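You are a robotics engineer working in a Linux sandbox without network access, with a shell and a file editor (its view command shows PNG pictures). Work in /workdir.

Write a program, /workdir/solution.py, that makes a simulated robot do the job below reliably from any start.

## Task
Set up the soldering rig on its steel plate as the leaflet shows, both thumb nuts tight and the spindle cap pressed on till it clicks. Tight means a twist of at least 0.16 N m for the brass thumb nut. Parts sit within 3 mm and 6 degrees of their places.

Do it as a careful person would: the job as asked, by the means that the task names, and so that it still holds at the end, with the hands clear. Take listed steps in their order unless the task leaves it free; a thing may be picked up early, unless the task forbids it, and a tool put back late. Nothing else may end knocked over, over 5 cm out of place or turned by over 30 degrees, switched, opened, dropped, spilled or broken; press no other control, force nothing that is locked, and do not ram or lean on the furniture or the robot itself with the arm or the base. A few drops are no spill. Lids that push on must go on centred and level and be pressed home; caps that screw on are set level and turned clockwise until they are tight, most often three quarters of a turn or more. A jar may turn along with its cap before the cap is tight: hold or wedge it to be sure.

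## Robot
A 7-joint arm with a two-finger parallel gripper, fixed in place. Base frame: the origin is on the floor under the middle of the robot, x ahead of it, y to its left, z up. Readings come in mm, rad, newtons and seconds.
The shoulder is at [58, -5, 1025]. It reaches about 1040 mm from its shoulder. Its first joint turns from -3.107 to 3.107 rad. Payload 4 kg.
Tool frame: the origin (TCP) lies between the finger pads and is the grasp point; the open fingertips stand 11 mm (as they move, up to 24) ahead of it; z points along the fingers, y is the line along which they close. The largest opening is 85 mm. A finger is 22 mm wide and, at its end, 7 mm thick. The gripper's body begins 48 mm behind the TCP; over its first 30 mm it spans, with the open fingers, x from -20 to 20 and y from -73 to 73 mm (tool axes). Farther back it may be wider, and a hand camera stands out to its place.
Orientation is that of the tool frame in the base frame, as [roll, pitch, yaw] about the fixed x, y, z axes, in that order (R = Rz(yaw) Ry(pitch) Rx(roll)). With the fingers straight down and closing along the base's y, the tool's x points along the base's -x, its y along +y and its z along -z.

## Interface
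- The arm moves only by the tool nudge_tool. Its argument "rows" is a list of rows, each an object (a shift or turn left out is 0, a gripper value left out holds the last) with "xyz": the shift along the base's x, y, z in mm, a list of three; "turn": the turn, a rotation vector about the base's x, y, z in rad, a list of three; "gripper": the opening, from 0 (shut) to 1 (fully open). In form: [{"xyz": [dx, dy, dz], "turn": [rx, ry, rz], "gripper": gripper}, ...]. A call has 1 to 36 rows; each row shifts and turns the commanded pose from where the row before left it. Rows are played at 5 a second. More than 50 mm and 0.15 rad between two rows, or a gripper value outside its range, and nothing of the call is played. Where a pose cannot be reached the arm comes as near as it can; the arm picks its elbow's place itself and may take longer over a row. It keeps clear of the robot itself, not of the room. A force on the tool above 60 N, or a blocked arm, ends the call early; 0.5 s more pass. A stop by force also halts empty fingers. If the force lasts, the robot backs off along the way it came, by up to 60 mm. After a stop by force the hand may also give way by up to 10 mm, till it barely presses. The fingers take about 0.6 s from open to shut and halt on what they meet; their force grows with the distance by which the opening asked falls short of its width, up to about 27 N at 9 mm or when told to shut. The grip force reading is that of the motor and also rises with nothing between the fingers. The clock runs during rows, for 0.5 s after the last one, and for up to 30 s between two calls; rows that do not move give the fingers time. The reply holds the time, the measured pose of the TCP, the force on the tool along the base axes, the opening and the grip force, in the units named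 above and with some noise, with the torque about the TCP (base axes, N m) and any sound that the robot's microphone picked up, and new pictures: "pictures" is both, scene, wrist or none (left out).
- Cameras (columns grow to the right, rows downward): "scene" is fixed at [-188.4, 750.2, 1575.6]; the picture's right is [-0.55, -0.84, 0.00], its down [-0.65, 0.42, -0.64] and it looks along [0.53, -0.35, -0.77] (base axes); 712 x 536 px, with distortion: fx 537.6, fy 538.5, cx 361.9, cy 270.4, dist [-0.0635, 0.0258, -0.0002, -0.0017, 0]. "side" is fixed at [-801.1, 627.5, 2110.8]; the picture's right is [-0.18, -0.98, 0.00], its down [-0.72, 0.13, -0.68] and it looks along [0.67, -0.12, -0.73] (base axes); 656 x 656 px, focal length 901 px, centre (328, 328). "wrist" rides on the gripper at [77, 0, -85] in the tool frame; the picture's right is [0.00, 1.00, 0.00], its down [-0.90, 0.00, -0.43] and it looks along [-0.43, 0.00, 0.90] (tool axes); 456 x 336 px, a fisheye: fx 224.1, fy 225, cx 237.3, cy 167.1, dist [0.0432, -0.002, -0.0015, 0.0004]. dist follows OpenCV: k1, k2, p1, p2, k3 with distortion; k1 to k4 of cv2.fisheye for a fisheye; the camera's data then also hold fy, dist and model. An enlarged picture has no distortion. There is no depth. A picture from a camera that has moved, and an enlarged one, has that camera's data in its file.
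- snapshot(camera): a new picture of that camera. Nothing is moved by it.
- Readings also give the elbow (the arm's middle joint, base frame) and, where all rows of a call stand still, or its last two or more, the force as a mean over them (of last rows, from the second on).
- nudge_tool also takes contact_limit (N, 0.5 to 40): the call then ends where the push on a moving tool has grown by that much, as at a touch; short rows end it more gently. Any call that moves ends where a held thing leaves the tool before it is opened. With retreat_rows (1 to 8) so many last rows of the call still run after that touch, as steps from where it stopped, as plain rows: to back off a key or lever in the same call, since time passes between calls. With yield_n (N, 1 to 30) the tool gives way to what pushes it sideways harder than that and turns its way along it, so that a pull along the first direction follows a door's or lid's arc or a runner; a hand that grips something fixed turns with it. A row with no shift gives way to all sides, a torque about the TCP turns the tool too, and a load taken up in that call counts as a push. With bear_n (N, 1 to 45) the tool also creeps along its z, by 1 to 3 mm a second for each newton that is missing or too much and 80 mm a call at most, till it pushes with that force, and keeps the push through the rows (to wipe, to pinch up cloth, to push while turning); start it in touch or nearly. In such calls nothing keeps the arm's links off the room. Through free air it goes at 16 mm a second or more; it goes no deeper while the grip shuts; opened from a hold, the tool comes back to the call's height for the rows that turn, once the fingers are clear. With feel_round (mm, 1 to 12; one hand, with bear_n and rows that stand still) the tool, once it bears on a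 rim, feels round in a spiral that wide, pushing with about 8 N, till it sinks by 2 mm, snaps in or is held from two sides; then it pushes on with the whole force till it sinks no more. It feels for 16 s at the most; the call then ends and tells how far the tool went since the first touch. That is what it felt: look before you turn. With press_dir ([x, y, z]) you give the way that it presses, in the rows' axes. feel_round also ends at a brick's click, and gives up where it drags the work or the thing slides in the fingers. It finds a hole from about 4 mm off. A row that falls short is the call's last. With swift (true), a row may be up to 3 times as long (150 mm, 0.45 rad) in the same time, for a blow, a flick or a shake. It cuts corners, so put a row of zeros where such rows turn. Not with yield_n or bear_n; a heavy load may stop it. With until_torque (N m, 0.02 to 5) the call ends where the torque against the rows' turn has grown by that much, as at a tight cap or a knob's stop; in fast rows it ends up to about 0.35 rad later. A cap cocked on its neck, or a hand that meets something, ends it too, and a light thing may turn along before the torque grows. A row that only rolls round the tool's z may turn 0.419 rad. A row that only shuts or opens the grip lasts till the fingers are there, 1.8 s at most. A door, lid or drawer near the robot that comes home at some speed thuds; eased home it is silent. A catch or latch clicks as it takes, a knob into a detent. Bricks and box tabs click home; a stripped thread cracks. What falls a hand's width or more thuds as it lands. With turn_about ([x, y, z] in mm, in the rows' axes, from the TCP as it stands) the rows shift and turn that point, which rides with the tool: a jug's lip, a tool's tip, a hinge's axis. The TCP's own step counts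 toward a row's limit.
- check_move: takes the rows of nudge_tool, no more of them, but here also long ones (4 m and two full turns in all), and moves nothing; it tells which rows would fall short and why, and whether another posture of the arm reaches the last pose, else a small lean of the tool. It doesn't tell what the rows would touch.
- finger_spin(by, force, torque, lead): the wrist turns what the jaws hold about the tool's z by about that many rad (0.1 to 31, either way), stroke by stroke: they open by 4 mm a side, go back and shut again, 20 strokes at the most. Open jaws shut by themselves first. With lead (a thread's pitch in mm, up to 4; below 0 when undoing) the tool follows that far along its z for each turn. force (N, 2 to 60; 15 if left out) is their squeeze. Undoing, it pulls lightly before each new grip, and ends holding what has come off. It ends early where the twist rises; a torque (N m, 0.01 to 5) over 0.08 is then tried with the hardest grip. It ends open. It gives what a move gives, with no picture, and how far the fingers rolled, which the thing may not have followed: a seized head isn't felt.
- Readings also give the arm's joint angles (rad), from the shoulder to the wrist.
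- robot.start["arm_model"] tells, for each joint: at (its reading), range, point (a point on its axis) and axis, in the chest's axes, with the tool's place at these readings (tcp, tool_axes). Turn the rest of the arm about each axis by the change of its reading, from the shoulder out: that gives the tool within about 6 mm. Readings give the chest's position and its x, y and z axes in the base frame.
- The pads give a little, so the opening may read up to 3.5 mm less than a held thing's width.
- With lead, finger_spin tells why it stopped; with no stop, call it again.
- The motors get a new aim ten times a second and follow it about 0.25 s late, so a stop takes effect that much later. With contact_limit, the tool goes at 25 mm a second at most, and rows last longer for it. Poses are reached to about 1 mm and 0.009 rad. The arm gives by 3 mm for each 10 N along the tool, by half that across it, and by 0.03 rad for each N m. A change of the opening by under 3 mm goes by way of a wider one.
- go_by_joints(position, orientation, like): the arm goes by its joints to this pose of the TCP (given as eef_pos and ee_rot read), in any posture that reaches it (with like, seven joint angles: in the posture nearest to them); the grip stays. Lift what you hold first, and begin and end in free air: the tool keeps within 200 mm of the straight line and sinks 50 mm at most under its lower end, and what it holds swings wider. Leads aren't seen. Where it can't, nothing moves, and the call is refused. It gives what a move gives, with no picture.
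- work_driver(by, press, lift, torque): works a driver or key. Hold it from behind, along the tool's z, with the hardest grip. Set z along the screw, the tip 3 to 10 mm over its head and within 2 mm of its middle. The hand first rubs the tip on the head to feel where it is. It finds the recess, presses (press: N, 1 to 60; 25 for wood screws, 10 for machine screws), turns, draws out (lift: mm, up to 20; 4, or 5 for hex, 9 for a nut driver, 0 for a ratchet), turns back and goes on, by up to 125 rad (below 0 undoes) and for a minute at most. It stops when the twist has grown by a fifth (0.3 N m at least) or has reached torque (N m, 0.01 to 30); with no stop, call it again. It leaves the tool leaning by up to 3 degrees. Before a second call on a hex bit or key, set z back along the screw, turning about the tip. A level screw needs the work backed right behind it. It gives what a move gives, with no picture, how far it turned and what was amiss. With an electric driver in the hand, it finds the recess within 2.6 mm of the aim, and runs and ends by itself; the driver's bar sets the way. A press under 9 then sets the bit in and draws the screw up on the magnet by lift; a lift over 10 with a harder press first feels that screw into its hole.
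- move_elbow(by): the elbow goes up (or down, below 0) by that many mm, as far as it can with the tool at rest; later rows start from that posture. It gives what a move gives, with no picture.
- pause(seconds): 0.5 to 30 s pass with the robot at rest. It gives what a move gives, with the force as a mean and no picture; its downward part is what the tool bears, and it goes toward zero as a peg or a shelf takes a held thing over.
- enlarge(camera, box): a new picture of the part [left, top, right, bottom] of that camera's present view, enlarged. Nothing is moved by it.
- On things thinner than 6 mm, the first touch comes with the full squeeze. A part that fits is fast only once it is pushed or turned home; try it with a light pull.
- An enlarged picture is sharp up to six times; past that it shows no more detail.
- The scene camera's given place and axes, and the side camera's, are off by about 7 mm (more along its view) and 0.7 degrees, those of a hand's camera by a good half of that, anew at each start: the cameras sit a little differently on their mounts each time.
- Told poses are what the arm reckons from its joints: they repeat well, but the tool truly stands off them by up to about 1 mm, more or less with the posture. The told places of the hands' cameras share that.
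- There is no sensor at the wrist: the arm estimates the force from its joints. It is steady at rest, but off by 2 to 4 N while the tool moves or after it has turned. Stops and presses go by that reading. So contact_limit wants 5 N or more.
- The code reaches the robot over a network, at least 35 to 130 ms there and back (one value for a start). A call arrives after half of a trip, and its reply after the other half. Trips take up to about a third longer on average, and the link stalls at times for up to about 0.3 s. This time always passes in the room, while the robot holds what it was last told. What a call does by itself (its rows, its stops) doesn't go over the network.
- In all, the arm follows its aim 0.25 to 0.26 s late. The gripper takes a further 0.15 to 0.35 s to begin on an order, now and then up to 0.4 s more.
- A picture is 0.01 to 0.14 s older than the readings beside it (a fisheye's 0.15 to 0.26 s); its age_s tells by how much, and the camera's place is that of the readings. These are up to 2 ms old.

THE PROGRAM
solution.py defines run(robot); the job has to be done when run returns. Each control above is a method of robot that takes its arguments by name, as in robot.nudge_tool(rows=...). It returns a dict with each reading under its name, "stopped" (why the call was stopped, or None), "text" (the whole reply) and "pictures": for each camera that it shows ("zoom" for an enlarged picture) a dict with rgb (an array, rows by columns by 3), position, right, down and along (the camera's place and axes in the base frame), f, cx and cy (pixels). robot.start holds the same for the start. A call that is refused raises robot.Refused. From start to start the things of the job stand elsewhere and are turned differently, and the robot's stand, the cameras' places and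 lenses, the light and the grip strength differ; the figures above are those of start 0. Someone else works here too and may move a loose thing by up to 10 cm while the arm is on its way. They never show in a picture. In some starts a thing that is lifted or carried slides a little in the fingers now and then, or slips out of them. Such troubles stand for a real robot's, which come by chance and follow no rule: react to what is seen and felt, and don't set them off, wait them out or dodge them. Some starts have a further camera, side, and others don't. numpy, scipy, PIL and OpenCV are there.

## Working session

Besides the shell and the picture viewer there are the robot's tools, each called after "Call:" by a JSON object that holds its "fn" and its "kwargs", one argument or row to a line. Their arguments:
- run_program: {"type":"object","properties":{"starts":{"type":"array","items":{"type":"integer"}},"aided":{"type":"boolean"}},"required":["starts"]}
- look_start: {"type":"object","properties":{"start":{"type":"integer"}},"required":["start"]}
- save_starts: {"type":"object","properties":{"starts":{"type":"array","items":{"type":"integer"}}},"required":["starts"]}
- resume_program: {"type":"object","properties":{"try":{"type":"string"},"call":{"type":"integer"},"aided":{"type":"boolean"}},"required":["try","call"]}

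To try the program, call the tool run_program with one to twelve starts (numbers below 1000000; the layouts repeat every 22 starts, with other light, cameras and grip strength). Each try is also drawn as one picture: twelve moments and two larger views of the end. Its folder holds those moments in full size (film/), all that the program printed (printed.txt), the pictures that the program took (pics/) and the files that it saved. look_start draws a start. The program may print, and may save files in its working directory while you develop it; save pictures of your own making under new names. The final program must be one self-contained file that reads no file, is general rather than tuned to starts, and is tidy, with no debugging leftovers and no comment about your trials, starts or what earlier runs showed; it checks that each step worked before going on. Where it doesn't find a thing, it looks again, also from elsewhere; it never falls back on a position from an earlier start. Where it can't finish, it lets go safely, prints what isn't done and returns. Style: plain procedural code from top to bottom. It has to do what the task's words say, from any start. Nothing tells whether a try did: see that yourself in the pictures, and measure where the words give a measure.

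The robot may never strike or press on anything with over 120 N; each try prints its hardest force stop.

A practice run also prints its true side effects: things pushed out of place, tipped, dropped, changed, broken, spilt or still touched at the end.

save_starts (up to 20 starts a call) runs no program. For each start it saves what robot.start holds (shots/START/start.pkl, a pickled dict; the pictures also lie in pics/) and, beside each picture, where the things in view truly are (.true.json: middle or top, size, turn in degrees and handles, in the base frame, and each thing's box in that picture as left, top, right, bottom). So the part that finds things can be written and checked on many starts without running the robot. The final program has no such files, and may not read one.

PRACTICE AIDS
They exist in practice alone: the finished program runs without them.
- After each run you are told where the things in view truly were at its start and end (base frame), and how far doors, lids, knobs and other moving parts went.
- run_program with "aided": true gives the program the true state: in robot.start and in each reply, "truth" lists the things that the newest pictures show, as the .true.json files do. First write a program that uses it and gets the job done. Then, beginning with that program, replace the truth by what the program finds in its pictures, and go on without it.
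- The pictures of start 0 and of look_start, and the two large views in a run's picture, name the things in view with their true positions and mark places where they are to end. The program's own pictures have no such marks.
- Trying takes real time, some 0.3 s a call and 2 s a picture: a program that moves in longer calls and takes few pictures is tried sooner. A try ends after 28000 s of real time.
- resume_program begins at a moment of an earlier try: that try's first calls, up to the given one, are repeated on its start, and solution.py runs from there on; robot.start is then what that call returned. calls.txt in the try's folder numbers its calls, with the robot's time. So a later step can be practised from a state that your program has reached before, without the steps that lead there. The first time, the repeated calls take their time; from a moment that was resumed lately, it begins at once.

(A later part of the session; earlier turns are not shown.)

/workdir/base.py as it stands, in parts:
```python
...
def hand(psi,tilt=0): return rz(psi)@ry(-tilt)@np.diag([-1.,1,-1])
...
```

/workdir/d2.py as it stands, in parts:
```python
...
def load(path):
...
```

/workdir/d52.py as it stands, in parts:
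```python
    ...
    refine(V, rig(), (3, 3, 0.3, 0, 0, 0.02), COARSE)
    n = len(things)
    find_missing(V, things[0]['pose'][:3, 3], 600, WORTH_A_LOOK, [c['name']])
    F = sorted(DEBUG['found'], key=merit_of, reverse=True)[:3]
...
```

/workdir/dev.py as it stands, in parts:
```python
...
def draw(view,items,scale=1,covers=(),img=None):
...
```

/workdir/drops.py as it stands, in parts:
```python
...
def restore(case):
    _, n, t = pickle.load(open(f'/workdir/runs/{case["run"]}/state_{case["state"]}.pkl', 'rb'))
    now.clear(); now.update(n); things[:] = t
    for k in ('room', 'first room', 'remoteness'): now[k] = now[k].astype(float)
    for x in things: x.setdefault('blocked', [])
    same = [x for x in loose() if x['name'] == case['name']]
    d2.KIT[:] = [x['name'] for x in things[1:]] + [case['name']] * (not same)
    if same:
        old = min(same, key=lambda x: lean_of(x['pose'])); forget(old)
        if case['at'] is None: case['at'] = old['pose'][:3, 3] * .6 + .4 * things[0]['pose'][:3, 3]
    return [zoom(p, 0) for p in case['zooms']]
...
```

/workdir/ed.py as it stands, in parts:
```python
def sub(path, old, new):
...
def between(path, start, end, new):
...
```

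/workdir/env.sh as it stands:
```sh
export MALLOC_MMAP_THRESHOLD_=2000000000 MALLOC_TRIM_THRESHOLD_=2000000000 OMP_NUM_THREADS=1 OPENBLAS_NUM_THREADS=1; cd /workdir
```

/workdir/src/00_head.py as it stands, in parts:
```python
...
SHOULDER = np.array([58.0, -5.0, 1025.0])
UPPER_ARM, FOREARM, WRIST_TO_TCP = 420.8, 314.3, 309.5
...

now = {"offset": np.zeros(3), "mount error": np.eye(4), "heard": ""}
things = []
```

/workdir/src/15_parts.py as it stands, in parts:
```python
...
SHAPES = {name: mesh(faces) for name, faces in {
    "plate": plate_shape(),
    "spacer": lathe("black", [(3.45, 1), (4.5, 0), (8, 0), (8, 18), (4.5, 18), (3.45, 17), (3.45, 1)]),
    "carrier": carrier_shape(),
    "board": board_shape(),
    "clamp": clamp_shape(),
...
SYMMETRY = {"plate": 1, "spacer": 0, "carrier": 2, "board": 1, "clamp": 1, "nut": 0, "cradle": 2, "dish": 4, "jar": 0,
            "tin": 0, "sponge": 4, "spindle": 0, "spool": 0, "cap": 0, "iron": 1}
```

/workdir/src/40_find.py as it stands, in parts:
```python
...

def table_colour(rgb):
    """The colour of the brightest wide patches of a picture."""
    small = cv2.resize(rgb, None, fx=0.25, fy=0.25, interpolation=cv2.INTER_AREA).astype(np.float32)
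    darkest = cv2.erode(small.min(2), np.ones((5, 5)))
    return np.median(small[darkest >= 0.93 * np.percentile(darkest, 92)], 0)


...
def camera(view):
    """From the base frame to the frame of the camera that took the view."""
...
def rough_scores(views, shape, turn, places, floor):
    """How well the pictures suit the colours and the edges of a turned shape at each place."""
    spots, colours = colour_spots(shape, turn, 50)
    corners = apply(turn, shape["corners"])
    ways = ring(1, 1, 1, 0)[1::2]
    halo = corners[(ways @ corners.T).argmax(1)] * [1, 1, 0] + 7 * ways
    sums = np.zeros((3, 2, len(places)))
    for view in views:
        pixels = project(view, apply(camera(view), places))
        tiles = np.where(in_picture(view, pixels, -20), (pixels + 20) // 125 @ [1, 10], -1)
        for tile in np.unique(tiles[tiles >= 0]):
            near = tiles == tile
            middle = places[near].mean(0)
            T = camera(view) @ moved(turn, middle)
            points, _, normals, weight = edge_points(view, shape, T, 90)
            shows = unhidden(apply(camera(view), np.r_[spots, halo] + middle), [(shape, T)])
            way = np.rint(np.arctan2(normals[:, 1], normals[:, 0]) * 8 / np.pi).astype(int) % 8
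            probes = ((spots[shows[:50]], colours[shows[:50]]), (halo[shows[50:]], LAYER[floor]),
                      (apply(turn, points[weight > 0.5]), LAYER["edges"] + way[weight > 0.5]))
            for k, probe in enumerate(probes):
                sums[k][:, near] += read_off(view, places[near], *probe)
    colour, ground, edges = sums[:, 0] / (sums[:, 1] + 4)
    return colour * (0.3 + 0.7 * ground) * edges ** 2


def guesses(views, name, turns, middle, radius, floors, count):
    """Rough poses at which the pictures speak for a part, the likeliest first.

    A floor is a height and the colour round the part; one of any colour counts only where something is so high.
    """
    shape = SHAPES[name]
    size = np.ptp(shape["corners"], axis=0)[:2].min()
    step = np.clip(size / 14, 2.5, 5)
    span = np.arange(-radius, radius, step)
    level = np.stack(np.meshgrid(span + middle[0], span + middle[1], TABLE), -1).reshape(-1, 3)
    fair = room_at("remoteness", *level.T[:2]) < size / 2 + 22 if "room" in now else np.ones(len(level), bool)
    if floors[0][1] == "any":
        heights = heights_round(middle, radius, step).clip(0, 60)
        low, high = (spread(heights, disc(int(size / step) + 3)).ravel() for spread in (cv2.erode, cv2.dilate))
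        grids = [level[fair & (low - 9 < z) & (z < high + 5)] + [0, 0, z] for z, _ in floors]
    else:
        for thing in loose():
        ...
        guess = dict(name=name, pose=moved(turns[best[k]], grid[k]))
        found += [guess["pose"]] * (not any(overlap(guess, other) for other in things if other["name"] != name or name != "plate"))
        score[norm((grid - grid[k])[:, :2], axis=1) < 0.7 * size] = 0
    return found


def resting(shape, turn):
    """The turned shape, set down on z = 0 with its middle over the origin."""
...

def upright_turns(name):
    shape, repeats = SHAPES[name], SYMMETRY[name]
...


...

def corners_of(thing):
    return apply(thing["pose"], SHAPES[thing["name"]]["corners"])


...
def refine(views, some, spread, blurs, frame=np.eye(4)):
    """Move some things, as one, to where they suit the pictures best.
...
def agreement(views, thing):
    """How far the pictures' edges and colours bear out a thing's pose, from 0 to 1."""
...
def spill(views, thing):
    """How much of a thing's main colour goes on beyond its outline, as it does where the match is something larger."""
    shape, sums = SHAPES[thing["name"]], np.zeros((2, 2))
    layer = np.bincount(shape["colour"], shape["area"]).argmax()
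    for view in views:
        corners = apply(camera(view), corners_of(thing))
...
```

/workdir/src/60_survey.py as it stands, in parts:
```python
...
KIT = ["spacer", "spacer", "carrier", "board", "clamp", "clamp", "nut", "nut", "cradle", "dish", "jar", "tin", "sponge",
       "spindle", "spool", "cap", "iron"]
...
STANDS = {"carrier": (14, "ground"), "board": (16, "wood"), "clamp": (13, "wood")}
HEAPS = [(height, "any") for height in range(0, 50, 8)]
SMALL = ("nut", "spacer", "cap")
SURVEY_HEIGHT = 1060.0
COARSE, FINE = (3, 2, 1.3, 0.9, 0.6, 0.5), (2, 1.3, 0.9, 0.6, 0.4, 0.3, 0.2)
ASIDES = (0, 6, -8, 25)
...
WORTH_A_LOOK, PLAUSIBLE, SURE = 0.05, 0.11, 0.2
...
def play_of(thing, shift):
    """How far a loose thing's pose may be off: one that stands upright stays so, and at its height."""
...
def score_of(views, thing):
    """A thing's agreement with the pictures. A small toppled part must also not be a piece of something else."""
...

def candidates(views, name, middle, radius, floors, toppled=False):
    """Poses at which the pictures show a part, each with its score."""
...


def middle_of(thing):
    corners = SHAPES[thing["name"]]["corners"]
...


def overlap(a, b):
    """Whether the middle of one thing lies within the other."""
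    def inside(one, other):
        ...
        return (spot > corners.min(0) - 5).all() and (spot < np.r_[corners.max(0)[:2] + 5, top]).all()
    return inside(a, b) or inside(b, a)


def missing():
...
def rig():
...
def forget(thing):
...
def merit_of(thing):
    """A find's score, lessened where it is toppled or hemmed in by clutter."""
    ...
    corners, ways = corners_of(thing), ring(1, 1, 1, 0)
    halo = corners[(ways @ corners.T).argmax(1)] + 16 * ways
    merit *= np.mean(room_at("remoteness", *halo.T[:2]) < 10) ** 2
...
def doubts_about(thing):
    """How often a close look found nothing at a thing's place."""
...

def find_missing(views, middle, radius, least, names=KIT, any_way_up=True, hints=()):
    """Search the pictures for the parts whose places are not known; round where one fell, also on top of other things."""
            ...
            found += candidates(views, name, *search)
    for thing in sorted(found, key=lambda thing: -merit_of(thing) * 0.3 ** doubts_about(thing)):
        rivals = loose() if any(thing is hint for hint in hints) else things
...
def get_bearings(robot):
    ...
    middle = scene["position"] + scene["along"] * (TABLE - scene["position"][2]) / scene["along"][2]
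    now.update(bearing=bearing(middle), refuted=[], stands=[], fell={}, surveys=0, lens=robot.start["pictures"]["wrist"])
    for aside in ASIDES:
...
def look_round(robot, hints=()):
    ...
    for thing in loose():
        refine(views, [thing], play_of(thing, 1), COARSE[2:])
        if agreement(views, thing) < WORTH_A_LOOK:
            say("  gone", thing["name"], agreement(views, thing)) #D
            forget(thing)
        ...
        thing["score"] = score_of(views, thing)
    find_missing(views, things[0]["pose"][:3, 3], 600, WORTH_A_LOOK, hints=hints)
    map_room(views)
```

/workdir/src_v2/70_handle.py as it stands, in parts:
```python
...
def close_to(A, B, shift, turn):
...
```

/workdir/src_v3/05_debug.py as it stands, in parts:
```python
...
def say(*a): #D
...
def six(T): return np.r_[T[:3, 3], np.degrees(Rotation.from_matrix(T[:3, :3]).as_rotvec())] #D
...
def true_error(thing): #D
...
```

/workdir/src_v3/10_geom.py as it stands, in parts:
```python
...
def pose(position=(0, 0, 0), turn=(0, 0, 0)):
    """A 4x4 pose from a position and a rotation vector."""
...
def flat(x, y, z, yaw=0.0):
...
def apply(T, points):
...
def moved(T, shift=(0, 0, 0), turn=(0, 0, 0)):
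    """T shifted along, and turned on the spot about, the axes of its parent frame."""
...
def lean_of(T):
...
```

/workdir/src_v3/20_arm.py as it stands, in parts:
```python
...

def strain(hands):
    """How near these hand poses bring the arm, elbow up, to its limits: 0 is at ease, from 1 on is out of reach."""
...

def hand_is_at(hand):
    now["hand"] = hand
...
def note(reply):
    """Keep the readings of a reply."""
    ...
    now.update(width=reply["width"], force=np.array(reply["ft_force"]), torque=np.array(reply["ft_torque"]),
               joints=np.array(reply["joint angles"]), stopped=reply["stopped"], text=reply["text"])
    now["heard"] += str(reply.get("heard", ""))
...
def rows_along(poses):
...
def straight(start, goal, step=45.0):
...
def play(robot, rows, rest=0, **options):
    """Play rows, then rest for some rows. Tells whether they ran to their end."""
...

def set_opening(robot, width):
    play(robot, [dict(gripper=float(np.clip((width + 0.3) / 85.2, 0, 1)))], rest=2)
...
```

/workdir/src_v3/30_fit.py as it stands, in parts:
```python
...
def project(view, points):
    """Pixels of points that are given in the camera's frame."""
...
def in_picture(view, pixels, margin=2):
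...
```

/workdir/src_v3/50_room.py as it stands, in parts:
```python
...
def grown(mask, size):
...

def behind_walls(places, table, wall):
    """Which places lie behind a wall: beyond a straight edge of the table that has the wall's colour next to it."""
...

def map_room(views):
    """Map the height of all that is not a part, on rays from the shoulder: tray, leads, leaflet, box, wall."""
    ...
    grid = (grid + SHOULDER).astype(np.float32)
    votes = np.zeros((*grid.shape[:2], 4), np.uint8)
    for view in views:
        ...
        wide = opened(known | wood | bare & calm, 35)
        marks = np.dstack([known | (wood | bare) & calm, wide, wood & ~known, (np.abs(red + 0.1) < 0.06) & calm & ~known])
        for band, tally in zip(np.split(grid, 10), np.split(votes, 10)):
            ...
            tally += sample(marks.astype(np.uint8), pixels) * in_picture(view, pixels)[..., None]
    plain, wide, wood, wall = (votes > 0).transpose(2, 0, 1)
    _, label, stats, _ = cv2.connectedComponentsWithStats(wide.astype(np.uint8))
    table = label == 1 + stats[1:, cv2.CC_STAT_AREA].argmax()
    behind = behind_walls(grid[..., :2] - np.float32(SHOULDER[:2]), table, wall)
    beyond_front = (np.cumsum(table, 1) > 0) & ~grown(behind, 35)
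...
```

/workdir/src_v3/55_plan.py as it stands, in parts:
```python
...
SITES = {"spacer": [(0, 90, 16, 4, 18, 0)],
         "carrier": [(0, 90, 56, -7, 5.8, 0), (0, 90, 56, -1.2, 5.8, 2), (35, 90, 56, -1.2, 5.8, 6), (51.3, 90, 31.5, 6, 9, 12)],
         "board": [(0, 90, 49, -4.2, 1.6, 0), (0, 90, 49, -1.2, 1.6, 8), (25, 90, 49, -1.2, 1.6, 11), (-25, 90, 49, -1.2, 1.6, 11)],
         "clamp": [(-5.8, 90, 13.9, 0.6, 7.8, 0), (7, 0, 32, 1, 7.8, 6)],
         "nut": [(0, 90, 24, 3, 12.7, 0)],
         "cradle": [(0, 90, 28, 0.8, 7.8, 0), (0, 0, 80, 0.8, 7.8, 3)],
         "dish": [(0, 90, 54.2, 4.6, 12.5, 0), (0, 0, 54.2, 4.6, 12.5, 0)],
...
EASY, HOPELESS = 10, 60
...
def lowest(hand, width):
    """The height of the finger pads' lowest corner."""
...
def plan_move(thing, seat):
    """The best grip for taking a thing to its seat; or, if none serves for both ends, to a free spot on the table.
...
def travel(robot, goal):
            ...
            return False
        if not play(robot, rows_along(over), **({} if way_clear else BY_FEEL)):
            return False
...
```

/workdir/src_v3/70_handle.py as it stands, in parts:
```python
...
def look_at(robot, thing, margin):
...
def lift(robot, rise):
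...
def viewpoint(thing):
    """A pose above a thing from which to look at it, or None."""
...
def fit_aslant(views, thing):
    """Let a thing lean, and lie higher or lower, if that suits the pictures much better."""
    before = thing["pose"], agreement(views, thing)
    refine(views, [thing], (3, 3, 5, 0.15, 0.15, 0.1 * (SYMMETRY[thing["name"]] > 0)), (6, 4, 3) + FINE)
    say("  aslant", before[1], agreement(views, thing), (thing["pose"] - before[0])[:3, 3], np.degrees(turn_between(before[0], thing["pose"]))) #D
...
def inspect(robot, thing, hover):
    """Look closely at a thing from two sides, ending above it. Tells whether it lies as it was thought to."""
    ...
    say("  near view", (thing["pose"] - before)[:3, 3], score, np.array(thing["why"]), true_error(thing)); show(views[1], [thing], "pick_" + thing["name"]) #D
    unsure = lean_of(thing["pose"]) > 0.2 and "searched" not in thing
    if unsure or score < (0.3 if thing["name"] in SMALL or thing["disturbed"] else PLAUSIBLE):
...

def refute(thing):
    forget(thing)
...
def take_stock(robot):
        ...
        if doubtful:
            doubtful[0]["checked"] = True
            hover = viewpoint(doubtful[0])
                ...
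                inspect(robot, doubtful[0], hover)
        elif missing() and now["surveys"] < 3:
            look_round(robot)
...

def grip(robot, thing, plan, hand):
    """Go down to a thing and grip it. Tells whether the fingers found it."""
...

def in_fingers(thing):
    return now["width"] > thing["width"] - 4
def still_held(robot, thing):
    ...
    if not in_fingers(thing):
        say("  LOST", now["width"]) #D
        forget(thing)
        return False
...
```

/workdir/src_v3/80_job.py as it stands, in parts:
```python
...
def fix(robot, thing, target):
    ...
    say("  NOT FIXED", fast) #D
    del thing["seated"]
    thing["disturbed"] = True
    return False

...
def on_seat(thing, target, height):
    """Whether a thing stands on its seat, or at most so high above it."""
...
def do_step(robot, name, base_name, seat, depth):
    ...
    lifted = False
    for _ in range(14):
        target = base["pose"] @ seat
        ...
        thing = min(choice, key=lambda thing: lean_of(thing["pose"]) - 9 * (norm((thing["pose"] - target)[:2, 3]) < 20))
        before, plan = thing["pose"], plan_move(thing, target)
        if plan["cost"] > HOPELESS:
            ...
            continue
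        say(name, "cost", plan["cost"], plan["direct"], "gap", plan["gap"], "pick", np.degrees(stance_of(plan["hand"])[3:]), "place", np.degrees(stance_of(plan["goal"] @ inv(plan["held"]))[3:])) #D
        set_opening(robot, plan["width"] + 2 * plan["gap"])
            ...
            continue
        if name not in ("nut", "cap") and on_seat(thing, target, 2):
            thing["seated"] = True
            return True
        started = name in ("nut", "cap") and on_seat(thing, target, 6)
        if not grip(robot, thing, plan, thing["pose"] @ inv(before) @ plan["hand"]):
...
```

View /tmp/c.png

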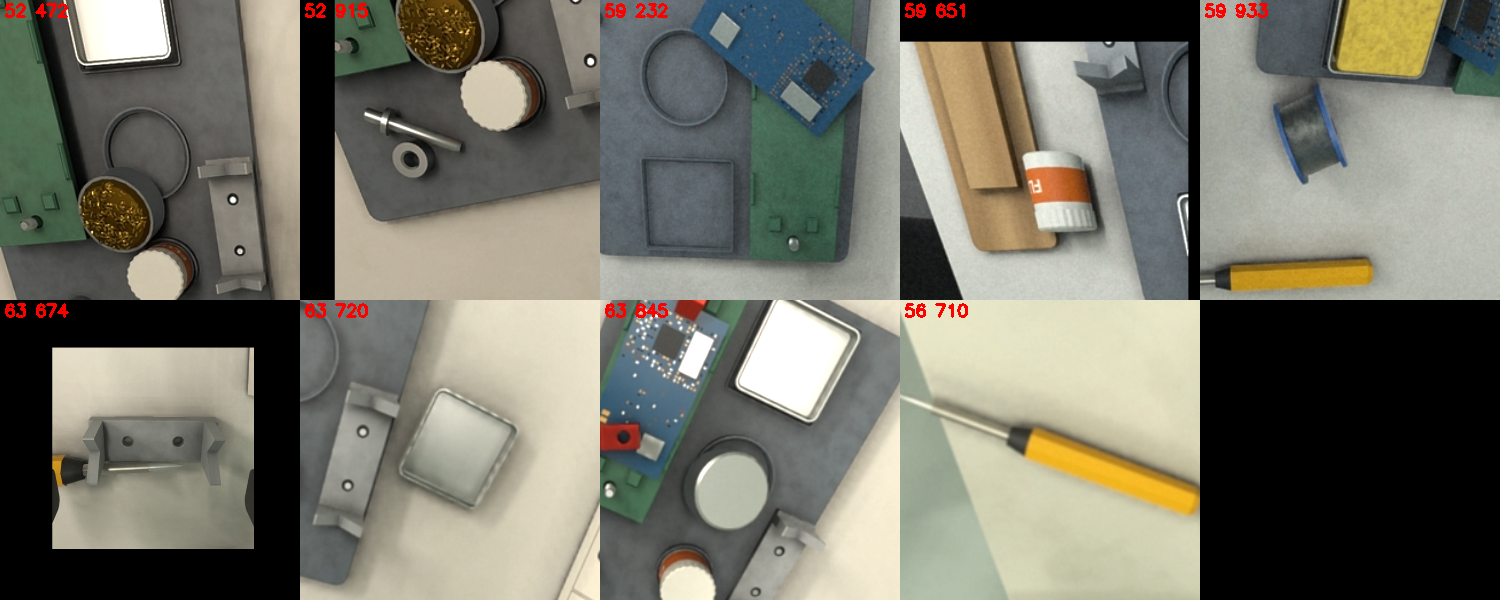

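```bash
. /workdir/env.sh; python3 - <<'EOF'
from ed import *
between("40_find.py", "def upright_turns(", "def corners_of(", '''def turns_of(name, tip):
    """All the ways in which a part may point when it is tipped over by so many degrees."""
    shape, repeats = SHAPES[name], 1 if tip % 180 else SYMMETRY[name]
    count = int(np.clip(0.7 * norm(np.ptp(shape["corners"], axis=0)[:2]), 24, 72)) // repeats if repeats else 1
    return [resting(shape, flat(0, 0, 0, 2 * np.pi * k / count / max(repeats, 1)) @ pose(turn=(np.radians(tip), 0, 0)))
            for k in range(count)]


def main_colour(shape):
    """The colour that covers most of a shape, and the middle of the faces that have it."""
    colour = np.bincount(shape["colour"], shape["area"]).argmax()
    return colour, np.average(shape["tri"].mean(1), 0, shape["area"] * (shape["colour"] == colour))


''')
sub("40_find.py", '''    shape, sums = SHAPES[thing["name"]], np.zeros((2, 2))
    layer = np.bincount(shape["colour"], shape["area"]).argmax()
''', '''    layer, sums = main_colour(SHAPES[thing["name"]])[0], np.zeros((2, 2))
''')
between("60_survey.py", "def candidates(", "def middle_of(", '''def candidates(views, name, middle, radius, floors, tip=0):
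    """Poses at which the pictures show a part, each with its score."""
    small = np.ptp(SHAPES[name]["corners"], axis=0)[:2].max() < 35
    found = []
    for T in guesses(views, name, turns_of(name, tip), middle, radius, floors, 6 if small and not tip else 3):
        centre = apply(T, main_colour(SHAPES[name])[1])
        for flip in (0, np.pi) if SYMMETRY[name] == 1 else (0,):
            thing = dict(name=name, pose=pose(centre, (0, 0, flip)) @ pose(-centre) @ T)
            refine(views, [thing], play_of(thing, 3), (6, 4) * (name == "plate") + COARSE)
            if floors is HEAPS:
                fit_aslant(views, thing)
            found.append(dict(thing, score=score_of(views, thing)))
    return found


''')
between("60_survey.py", "def find_missing(", "    for thing in sorted(found", '''def find_missing(views, middle, radius, least, names=KIT, any_way_up=True, hints=(), fallen=()):
    """Search the pictures for the parts whose places are not known; round where one fell, also on top of other things."""
    found = list(hints)
    for name in dict.fromkeys(name for name in missing() if name in names):
        floors = [(0, "ground"), (8, "wood")]
        for tip in (0, *TIPS.get(name, ()) * any_way_up):
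            stand = [STANDS[name]] if name in STANDS and not tip else []
            found += candidates(views, name, middle, radius, stand + floors * (any_way_up or not stand), tip)
            if name in fallen:
                found += candidates(views, name, fallen[name], min(radius, 110), HEAPS, tip)
''')
sub("60_survey.py", '''HEAPS = [''', '''# By how many degrees each part may lie tipped over.
TIPS = {"spacer": (90,), "clamp": (90, 180, 270), "nut": (45, 90, 135, 180), "cradle": (90, 180), "dish": (180,),
        "jar": (90, 180), "tin": (90, 180), "sponge": (90,), "spindle": (96, 180), "spool": (90,), "cap": (90, 180)}
HEAPS = [''')
sub("60_survey.py", "fell={},", "fallen={},")
sub("60_survey.py", "WORTH_A_LOOK, hints=hints)", 'WORTH_A_LOOK, hints=hints, fallen=now["fallen"])')
EOF
sed -i "s/now\['fell'\] = .*; now\['refuted'\] = \[\]/now['refuted'] = []; [forget(g) for g in loose() if g.get('score', 1) < .15]/; s/\[c\['name'\]\])\$/[c['name']], fallen={c['name']: c['at']})/" d52.py
sed -i "s/    n = len(things)/    n = len(things); d2.KIT[:] = [x['name'] for x in things[1:]] + [c['name']]/" d52.py
export OMP_NUM_THREADS=1; time (python3 d52.py /tmp/a.png 5 7 13 16 17 8 > /tmp/a.txt 2>&1 &  python3 d52.py /tmp/b.png 19 30 31 32 1 9 > /tmp/b.txt 2>&1; wait); cat /tmp/a.txt /tmp/b.txt; python3 -c "
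import cv2, numpy as np
cv2.imwrite('/tmp/c.png', np.vstack([cv2.imread('/tmp/a.png'), cv2.imread('/tmp/b.png')]))"
```

```text
5 52 tin 89s none [337 428 789] l84 s0.04 m0.03 | [349 423 770] l157 s0.04 m0.02 | [374 459 755] l168 s0.04 m0.02 |
7 52 spindle 64s GOT *[840 364 753] l83 s0.21 m0.14 | [897 370 755] l81 s0.21 m0.13 | [868 367 755] l77 s0.22 m0.13 |
13 56 iron 58s GOT *[445 151 749] l0 s0.15 m0.15 | [445 151 749] l0 s0.15 m0.15 | [445 151 749] l0 s0.15 m0.15 |
16 59 board 63s GOT *[434 479 757] l0 s0.09 m0.09 | [434 479 757] l0 s0.06 m0.06 | [364 501 773] l0 s0.02 m0.02 |
17 59 jar 74s GOT *[325 352 756] l92 s0.17 m0.11 | [275 586 768] l0 s0.02 m0.02 | [273 585 767] l177 s0.02 m0.01 |
8 53 spacer 28s GOT *[390 376 757] l0 s0.08 m0.08 | [390 376 757] l0 s0.08 m0.08 | [391 374 758] l91 s0.10 m0.07 |
19 59 spool 90s GOT *[446 331 761] l90 s0.20 m0.07 | [446 331 761] l90 s0.20 m0.07 | [394 364 769] l89 s0.02 m0.02 |
30 63 cradle 57s GOT *[562 411 760] l97 s0.20 m0.13 | [540 385 775] l172 s0.03 m0.02 | [554 437 759] l174 s0.03 m0.02 |
31 63 dish 38s GOT *[401 551 746] l0 s0.22 m0.22 | [401 551 746] l0 s0.22 m0.22 | [402 550 747] l171 s0.27 m0.09 |
32 63 tin 90s none [239 562 786] l108 s0.07 m0.04 | [325 543 754] l173 s0.05 m0.03 | [277 589 782] l85 s0.04 m0.03 |
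1 49 tin 78s GOT *[575 366 756] l179 s0.19 m0.13 | [575 366 756] l179 s0.19 m0.13 | [580 366 755] l0 s0.04 m0.04 |
9 53 dish 35s GOT *[403 577 747] l0 s0.12 m0.12 | [403 577 747] l0 s0.12 m0.12 | [402 576 752] l173 s0.18 m0.12 |
real	6m31.145s
user	12m36.837s
sys	0m2.564s
```

```bash
. /workdir/env.sh; cat > d55.py <<'EOF'
from drops import *
C = pickle.load(open('/tmp/cases.pkl', 'rb'))
T = {5: ((402, 362, 771), 0), 7: ((430, 257, 758), 96), 16: ((425, 452, 774), 0), 32: ((304, 491, 770), 180), 13: ((376, 121, 749), 0)}
d2.say = lambda *a: None
ov = d2.overlap
for k in [int(a) for a in sys.argv[1:]]:
    spot, tip = T[k]; c = C[k]; V = restore(c); spot = np.array(spot, float); name = c['name']
    refine(V, rig(), (3, 3, 0.3, 0, 0, 0.02), COARSE)
    for middle, radius in ((c['at'], 110), (spot, 12)):
        t = time.time()
        G = guesses(V, name, turns_of(name, tip), middle, radius, HEAPS, 3)
        print(k, name, radius, f'{time.time() - t:.0f}s')
        for P in G:
            g = dict(name=name, pose=P); m0 = middle_of(g); r = rough_scores(V, SHAPES[name], moved(P, -P[:3, 3] * [1, 1, 0] - [0, 0, corners_of(g)[:, 2].min()]), np.array([[*P[:2, 3], corners_of(g)[:, 2].min()]]), 'any')
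            refine(V, [g], play_of(g, 3), COARSE); a = agreement(V, g); fit_aslant(V, g); b = agreement(V, g)
            print('   ', m0.round(), 'rough', r.round(3), '->', middle_of(g).round(), round(np.degrees(lean_of(g['pose']))), round(a, 2), round(b, 2), np.array(g['why']))
EOF
export OMP_NUM_THREADS=1; (python3 d55.py 5 7 13 > /tmp/a.txt 2>&1 & python3 d55.py 16 32 > /tmp/b.txt 2>&1; wait); cat /tmp/a.txt /tmp/b.txt
```

```text
5 tin 110 4s
    [460. 377. 803.] rough [0.01] -> [459. 376. 803.] 0 0.01 0.01 [0.18 0.14]
    [381. 453. 755.] rough [0.01] -> [380. 453. 755.] 0 0.01 0.01 [0.17 0.09]
    [444. 324. 803.] rough [0.01] -> [447. 323. 803.] 0 0.01 0.01 [0.22 0.05]
5 tin 12 0s
7 spindle 110 9s
    [413. 264. 763.] rough [0.06] -> [413. 262. 756.] 97 0.09 0.09 [0.38 0.43]
    [322. 279. 747.] rough [0.05] -> [322. 281. 750.] 90 0.08 0.08 [0.31 0.76]
    [322. 299. 779.] rough [0.05] -> [322. 298. 776.] 94 0.07 0.07 [0.31 0.58]
7 spindle 12 2s
    [418. 263. 755.] rough [0.04] -> [414. 262. 756.] 91 0.09 0.09 [0.37 0.41]
    [431. 245. 771.] rough [0.03] -> [430. 243. 759.] 120 0.07 0.07 [0.35 0.33]
    [431. 266. 755.] rough [0.03] -> [428. 264. 753.] 98 0.05 0.05 [0.28 0.35]
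13 iron 110 5s
    [434. 148. 750.] rough [0.08] -> [446. 149. 746.] 4 0.12 0.18 [0.49 0.58]
    [399. 136. 750.] rough [0.07] -> [400. 133. 750.] 0 0.08 0.08 [0.38 0.34]
    [447. 153. 750.] rough [0.07] -> [445. 151. 749.] 0 0.15 0.15 [0.45 0.55]
13 iron 12 2s
    [375. 125. 750.] rough [0.15] -> [376. 123. 749.] 0 0.24 0.24 [0.57 0.55]
    [363. 118. 750.] rough [0.07] -> [376. 121. 747.] 4 0.14 0.27 [0.6  0.57]
    [378. 110. 750.] rough [0.01] -> [376. 120. 747.] 3 0.07 0.28 [0.6  0.57]
16 board 110 18s
    [365. 500. 773.] rough [0.01] -> [364. 501. 773.] 0 0.02 0.02 [0.2 0.2]
    [435. 479. 757.] rough [0.01] -> [434. 479. 757.] 0 0.06 0.06 [0.53 0.05]
    [390. 476. 781.] rough [0.] -> [389. 479. 781.] 0 0.01 0.01 [0.11 0.24]
16 board 12 4s
    [420. 461. 781.] rough [0.] -> [422. 461. 781.] 0 0.01 0.01 [0.12 0.14]
32 tin 110 5s
    [326. 545. 755.] rough [0.02] -> [325. 543. 754.] 173 0.05 0.05 [0.32 0.26]
    [398. 462. 771.] rough [0.01] -> [394. 463. 770.] 170 0.04 0.04 [0.25 0.32]
    [342. 489. 803.] rough [0.01] -> [338. 487. 807.] 175 0.02 0.02 [0.18 0.3 ]
32 tin 12 0s
```

```bash
. /workdir/env.sh; python3 - <<'EOF'
from ed import *
sub("60_survey.py", "    return inside(a, b) or inside(b, a)", '    return inside(a, b) or (b["name"] != "plate" and inside(b, a))')
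sub("60_survey.py", "halo = corners[(ways @ corners.T).argmax(1)] + 16 * ways", "halo = (corners[(ways @ corners.T).argmax(1)] + middle_of(thing)) / 2 + 22 * ways")
sub("40_find.py", "    return colour * (0.3 + 0.7 * ground) * edges ** 2", '    return colour * (0.3 + 0.7 * ground) * (edges + 0.15 * (floor == "any")) ** 2')
sub("60_survey.py", '''    for thing in sorted(found, key=lambda thing: -merit_of(thing) * 0.3 ** doubts_about(thing)):''',
'''
    def promise(thing):
        away = norm((middle_of(thing) - fallen[thing["name"]])[:2]) if thing["name"] in fallen else np.inf
        return merit_of(thing) * 0.3 ** doubts_about(thing) * (1 + 2 * np.exp(-(away / 130) ** 2))

    for thing in sorted(found, key=promise, reverse=True):''')

# the map keeps what a later survey does not cover; walls are kept as planes
between("50_room.py", "def behind_walls(", "def map_room(", '''def find_walls(places, table, wall):
    """The walls, as directions and distances from the shoulder: straight edges of the table with a wall's colour beyond."""
    walls = []
    spots = places[table & grown(~table, 3) & grown(wall & ~table, 61)]
    angles = np.radians(np.arange(0, 360, 0.5))
    ways = np.c_[np.cos(angles), np.sin(angles)]
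    farthest = np.percentile(places[table][::160] @ ways.T, 97, axis=0)
    for _ in range(2):
        counts = np.array([np.histogram(spots @ way, 400, (0, 1200))[0] for way in ways])
        counts *= 3 * np.arange(400) > np.maximum(farthest, 100)[:, None]
        way, step = np.unravel_index(counts.argmax(), counts.shape)
        if counts.max() > 40:
            walls.append((ways[way], 3.0 * step + 22))
            spots = spots[spots @ ways[way] < 3 * step - 18]
    return walls


''')
sub("50_room.py", '''    votes = np.zeros((*grid.shape[:2], 4), np.uint8)''', '''    votes = np.zeros((*grid.shape[:2], 5), np.uint8)''')
sub("50_room.py", '''        marks = np.dstack([known | (wood | bare) & calm, wide, wood & ~known, (np.abs(red + 0.1) < 0.06) & calm & ~known])''',
'''        wall = (np.abs(red + 0.1) < 0.06) & calm & ~known
        marks = np.dstack([known | (wood | bare) & calm, wide, wood & ~known, wall, np.ones_like(wall)])''')
sub("50_room.py", '''    plain, wide, wood, wall = (votes > 0).transpose(2, 0, 1)''',
'''    now["marks"] = np.where(grown(votes[..., 4] == 0, 9)[..., None], (votes > 0) | now.get("marks", False), votes > 0)
    plain, wide, wood, wall, _ = now["marks"].transpose(2, 0, 1)''')
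sub("50_room.py", '''    behind = behind_walls(grid[..., :2] - np.float32(SHOULDER[:2]), table, wall)''',
'''    now["walls"] = find_walls(grid[..., :2] - np.float32(SHOULDER[:2]), table, wall)
    behind = wall_gap(grid) < 0''')
sub("00_head.py", '"heard": ""}', '"heard": "", "walls": []}')
between("20_arm.py", "def strain(", "def hand_is_at(", '''def wall_gap(points):
    """How far points are from the nearest wall."""
    gap = np.full(np.shape(points)[:-1], np.inf)
    for way, distance in now["walls"]:
        gap = np.minimum(gap, distance - (points[..., :2] - SHOULDER[:2]) @ way)
    return gap


def arm_at(hands):
    """The places of the wrist and of the elbow, at its highest, for these hand poses."""
    wrist = hands[..., :3, 3] - WRIST_TO_TCP * hands[..., :3, 2] - SHOULDER
    span = norm(wrist, axis=-1, keepdims=True)
    up = [0, 0, 1] - wrist * wrist[..., 2:] / span ** 2
    foot = np.minimum((span ** 2 + UPPER_ARM ** 2 - FOREARM ** 2) / (2 * span), UPPER_ARM)
    elbow = wrist * foot / span + np.sqrt(UPPER_ARM ** 2 - foot ** 2) * up / norm(up, axis=-1, keepdims=True)
    return SHOULDER + wrist, SHOULDER + elbow


def strain(hands):
    """How near these hand poses bring the arm to its limits or its elbow to a wall: 0 is at ease, 1 is too near."""
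    across, closing, along = np.moveaxis(hands[..., :3, :3], -1, 0)
    wrist, elbow = arm_at(hands)
    span, hinge = norm(wrist - SHOULDER, axis=-1), np.cross(wrist - elbow, along)
    bend = np.arctan2(norm(hinge, axis=-1), ((wrist - elbow) * along).sum(-1))
    roll = np.arctan2((hinge * across).sum(-1), -(hinge * closing).sum(-1))
    return np.max([0 * span, (span - 690) / 36, (290 - span) / 38, (bend - 1.7) / 0.25, (0.5 - bend) / 0.35,
                   (np.abs(roll) - 2.2) / 0.45, (190 - wall_gap(elbow)) / 60], 0)


''')
sub("20_arm.py", '''joints=np.array(reply["joint angles"]), stopped=reply["stopped"], text=reply["text"])''', '''joints=np.array(reply["joint angles"]), elbow=np.array(reply["elbow"]))''')
sub("20_arm.py", '''def set_opening(''', '''def follow(robot, poses, **options):
    """Go through poses; near a wall in short stages, between which the elbow is lifted away from it."""
    gaps = wall_gap(arm_at(poses)[1])
    stops = [k for k in range(3, len(poses) - 1, 3) if gaps[k:k + 4].min() < 240]
    for first, last in zip([0] + stops, stops + [len(poses) - 1]):
        if not play(robot, rows_along(poses[first:last + 1]), **options):
            return False
        if wall_gap(now["elbow"]) < min(150, gaps[last] - 35):
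            say("  ELBOW", wall_gap(now["elbow"]), gaps[last]) #D
            note(robot.move_elbow(by=60))
            say("  elbow now", wall_gap(now["elbow"])) #D
    return True


def set_opening(''')
sub("55_plan.py", "        if not play(robot, rows_along(over), **", "        if not follow(robot, over, **")
EOF
grep -n 'now\["stopped"\]\|now\["text"\]' src/*.py
export OMP_NUM_THREADS=1; sed -i "s/    for x in things: x.setdefault('blocked', \[\])/    now.setdefault('walls', [])\n&/" drops.py; time (python3 d52.py /tmp/a.png 5 7 13 > /tmp/a.txt 2>&1 &  python3 d52.py /tmp/b.png 16 32 22 > /tmp/b.txt 2>&1; wait); cat /tmp/a.txt /tmp/b.txt
```

```text
5 52 tin 85s GOT *[410 327 771] l13 s0.22 m0.13 | [337 428 789] l84 s0.04 m0.03 | [459 374 809] l167 s0.04 m0.03 |
7 52 spindle 81s GOT [840 364 753] l83 s0.21 m0.14 | [897 370 755] l81 s0.21 m0.13 | [868 367 755] l77 s0.22 m0.13 |
13 56 iron 72s GOT *[376 123 749] l0 s0.24 m0.24 | [376 123 749] l0 s0.24 m0.24 | [376 123 749] l0 s0.24 m0.24 |
16 59 board 65s GOT *[434 479 757] l0 s0.09 m0.09 | [434 479 757] l0 s0.06 m0.06 | [364 501 773] l0 s0.02 m0.02 |
32 63 tin 95s GOT *[303 493 768] l168 s0.19 m0.12 | [239 562 786] l108 s0.07 m0.04 | [325 543 754] l173 s0.05 m0.03 |
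22 60 iron 70s GOT *[ 414 -163  749] l3 s0.28 m0.27 | [ 414 -163  749] l0 s0.26 m0.26 | [ 414 -163  749] l0 s0.26 m0.26 |
real	4m0.378s
user	7m42.380s
sys	0m3.835s
```

```bash
. /workdir/env.sh; cat > d56.py <<'EOF'
from drops import *
C = pickle.load(open('/tmp/cases.pkl', 'rb')); c = C[16]; V = restore(c); d2.say = lambda *a: None
refine(V, rig(), (3, 3, 0.3, 0, 0, 0.02), COARSE)
ov = d2.overlap; d2.overlap = lambda a, b: False
G = guesses(V, 'board', turns_of('board', 0), c['at'], 110, HEAPS, 3)
tiles = []
for P in G:
    for flip in (0, np.pi):
        g = dict(name='board', pose=P @ flat(0, 0, 0, flip)); m0 = middle_of(g)
        refine(V, [g], play_of(g, 3), COARSE); a = agreement(V, g); fit_aslant(V, g); b = agreement(V, g)
        print('   ', m0.round(), '->', middle_of(g).round(), round(np.degrees(lean_of(g['pose']))), round(a, 2), round(b, 2), np.array(g['why']), [t['name'] for t in things if ov(g, t)])
    if not tiles: tiles = [draw(V[i], [(SHAPES['board'], camera(V[i]) @ g['pose'])], gain=1.25) for i in (4, 7, 5)]
cv2.imwrite('/tmp/c.png', np.hstack(tiles))
EOF
python3 d56.py
```

```text
    [404. 507. 773.] -> [398. 505. 786.] 18 0.11 0.37 [0.73 0.5 ] []
    [404. 507. 773.] -> [398. 505. 786.] 18 0.05 0.16 [0.5  0.43] []
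    [365. 500. 773.] -> [364. 501. 773.] 0 0.02 0.02 [0.2 0.2] []
    [365. 500. 773.] -> [362. 500. 773.] 0 0.02 0.02 [0.19 0.19] []
    [439. 514. 741.] -> [431. 511. 748.] 18 0.01 0.04 [0.29 0.27] ['plate', 'spacer']
    [439. 514. 741.] -> [438. 512. 741.] 0 0.01 0.01 [0.16 0.11] ['plate']
```

View /tmp/c.png

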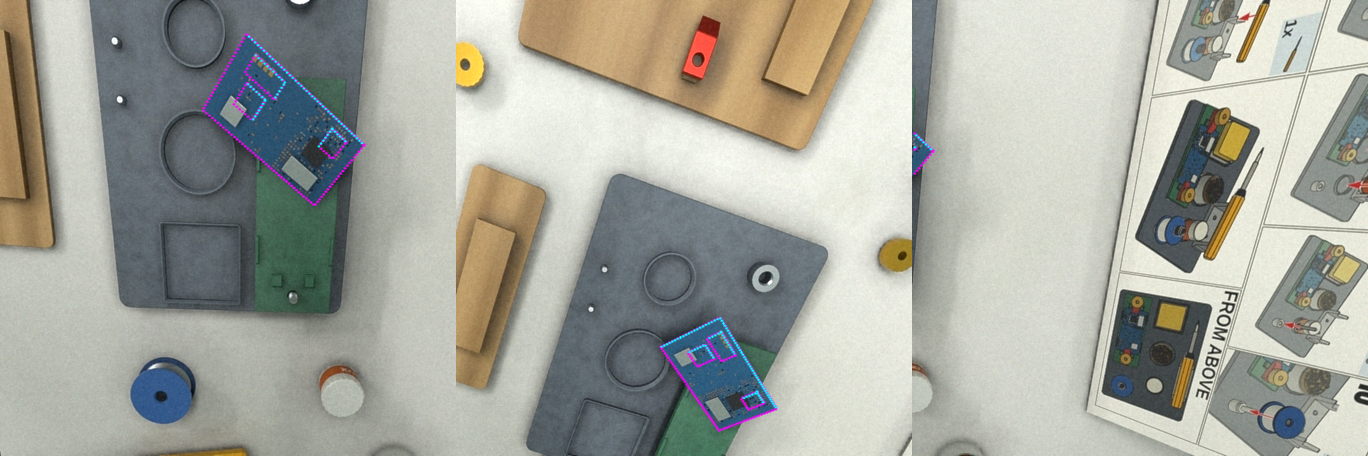

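```bash
. /workdir/env.sh; python3 - <<'EOF'
from ed import *
sub("40_find.py", '''    if floors[0][1] == "any":
''', '''    if floors is HEAPS:
''')
sub("40_find.py", '''        found += [guess["pose"]] * (not any(overlap(guess, other) for other in things if other["name"] != name or name != "plate"))
''', '''        if name == "plate" or not any(overlap(guess, other) for other in things
                                      if floors is not HEAPS or "seated" not in other or other["name"] == name):
            found.append(guess["pose"])
''')
sub("40_find.py", '''    A floor is a height and the colour round the part; one of any colour counts only where something is so high.
''', '''    A floor is a height and the colour round the part. Heaps count only where something is about so high.
''')
sub("60_survey.py", '''HEAPS = [(height, "any") for height in range(0, 50, 8)]
''', '')
sub("40_find.py", '''def table_colour(''', '''HEAPS = [(height, "any") for height in range(0, 50, 8)]


def table_colour(''')
sub("60_survey.py", '''        refine(views, [thing], play_of(thing, 1), COARSE[2:])
        if agreement(views, thing) < WORTH_A_LOOK:''', '''        refine(views, [thing], play_of(thing, 1), COARSE[2:])
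        in_view = any(in_picture(view, project(view, apply(camera(view), middle_of(thing))), 10) for view in views)
        if in_view and agreement(views, thing) < WORTH_A_LOOK:''')

# sites for toppled clamps and cradles
sub("55_plan.py", '(7, 0, 32, 1, 7.8, 6)],', '(7, 0, 32, -5, 7.8, 3), (7, 0, 32, 1, 7.8, 14)],')
sub("55_plan.py", '(0, 0, 80, 0.8, 7.8, 3)],', '(0, 0, 80, 0.8, 7.8, 3), (34.15, 0, 6.1, 9.5, 30, 10)],')

between("70_handle.py", "    unsure = lean_of(", "def refute(", '''    unsure = "checked" not in thing and (lean_of(thing["pose"]) > 0.2 or thing["disturbed"] and score < 0.3)
    thing["checked"] = True
    if unsure or score < (0.3 if name in SMALL else PLAUSIBLE):
        forget(thing)
        views[1] = look_at(robot, thing, 45)
        thing["score"] = 1.2 * score_of(views, thing)
        find_missing(views, before[:3, 3], 50, 0.1, [name], hints=[thing] * int(score > 0.1),
                     fallen={name: middle_of(thing)} if thing["disturbed"] else {})
        if things[-1] is not thing:
            if things[-1]["name"] == name and overlap(things[-1], thing):
                things[-1].update(checked=True, blocked=thing["blocked"])
            else:
                now["refuted"].append(thing)
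            return False
    return arrived and close_to(before, thing["pose"], 5, 0.06)


def check(robot, thing):
    """Look closely at a thing from well above it. Tells whether it lies as it was thought to."""
    hover = viewpoint(thing)
    say("check", thing["name"], thing["pose"][:3, 3], merit_of(thing), None if hover is None else hover[2, 3]) #D
    as_thought = hover is None or inspect(robot, thing, hover)
    thing["checked"] = True
    return as_thought


''')
sub("70_handle.py", '''    before = thing["pose"]
    views = []''', '''    name, before, views = thing["name"], thing["pose"], []''')
between("70_handle.py", '''            doubtful[0]["checked"] = True''', '''        elif missing()''', '''            check(robot, doubtful[0])
''')
between("70_handle.py", "def grip(", "def in_fingers(", '''def disturb(thing):
    """Mark a thing as one that may now lie in any way."""
    thing["disturbed"] = True
    thing.pop("checked", None)
    thing.pop("seated", None)


def grip(robot, thing, plan, hand):
    """Go down to a thing and grip it; for a thin one, as deep as what it lies on allows. Tells whether it is held."""
    above, deepest = now["hand"], SITES[thing["name"]][0][3]
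    spare = np.clip(lowest(inv(plan["held"]), plan["width"]) - deepest, 0, 3) * (deepest < 0)
    play(robot, straight(above, moved(hand, (0, 0, above[2, 3] - hand[2, 3] - 15))), rest=1)
    play(robot, straight(now["hand"], moved(hand, (0, 0, -spare)), 3), contact_limit=8)
    say("  down", six(inv(hand) @ now["hand"]), now["force"]) #D
    if now["hand"][2, 3] < hand[2, 3] + 2.5:
        play(robot, [dict(gripper=0)], rest=2)
        say("  gripped", now["width"], plan["width"], six(inv(hand) @ now["hand"]), now["force"]) #D
        if -4.5 < now["width"] - plan["width"] < 2.5:
            shift = (inv(now["hand"]) @ hand @ plan["held"] - plan["held"])[:3, 3] * [1, 0, 1]
            thing.update(held=moved(plan["held"], shift), gripped=moved(plan["held"], shift), width=now["width"])
            return True
        set_opening(robot, plan["width"] + 2 * plan["gap"])
    lift(robot, above[2, 3] - now["hand"][2, 3])
    disturb(thing)
    thing["blocked"].append(hand)
    return False


''')
sub("70_handle.py", '''        say("  LOST", now["width"]) #D
''', '''        say("  LOST", now["width"], middle_of(thing), now.get("slipped at")) #D
        now["fallen"][thing["name"]] = now.pop("slipped at", middle_of(thing))
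''')
sub("80_job.py", '''    del thing["seated"]
    thing["disturbed"] = True
''', '''    disturb(thing)
''')
between("80_job.py", '''        before, plan = thing["pose"], plan_move''', '''        say(name, "cost"''', '''        if thing["disturbed"] and "checked" not in thing:
            check(robot, thing)
            continue
        if name not in ("nut", "cap") and "checked" in thing and on_seat(thing, target, 2):
            thing["seated"] = True
            return True
        before, plan = thing["pose"], plan_move(thing, target)
        if plan["cost"] > HOPELESS:
            say(name, "NO PLAN", plan["cost"], thing["pose"][:3, 3], true_error(thing)) #D
            if check(robot, thing):
                refute(thing)
            continue
''')
sub("80_job.py", '''        if name not in ("nut", "cap") and on_seat(thing, target, 2):
            thing["seated"] = True
            return True
        started''', '''        started''')
sub("80_job.py", "for _ in range(14):", "for _ in range(24):")
EOF
grep -n "slipped at" src/*.py; grep -h -A1 "left the tool" runs/026_start58/printed.txt | head -3
```

```text
src/70_handle.py:160:        say("  LOST", now["width"], middle_of(thing), now.get("slipped at")) #D
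src/70_handle.py:161:        now["fallen"][thing["name"]] = now.pop("slipped at", middle_of(thing))
[99]    + nudge_tool ['stopped in row 5: the held thing left the tool; the commanded pose is now the measured one']
[99]    > nudge_tool stopped in row 5: the held thing left the tool; the commanded pose is 
[100]   LOST 0.0
```

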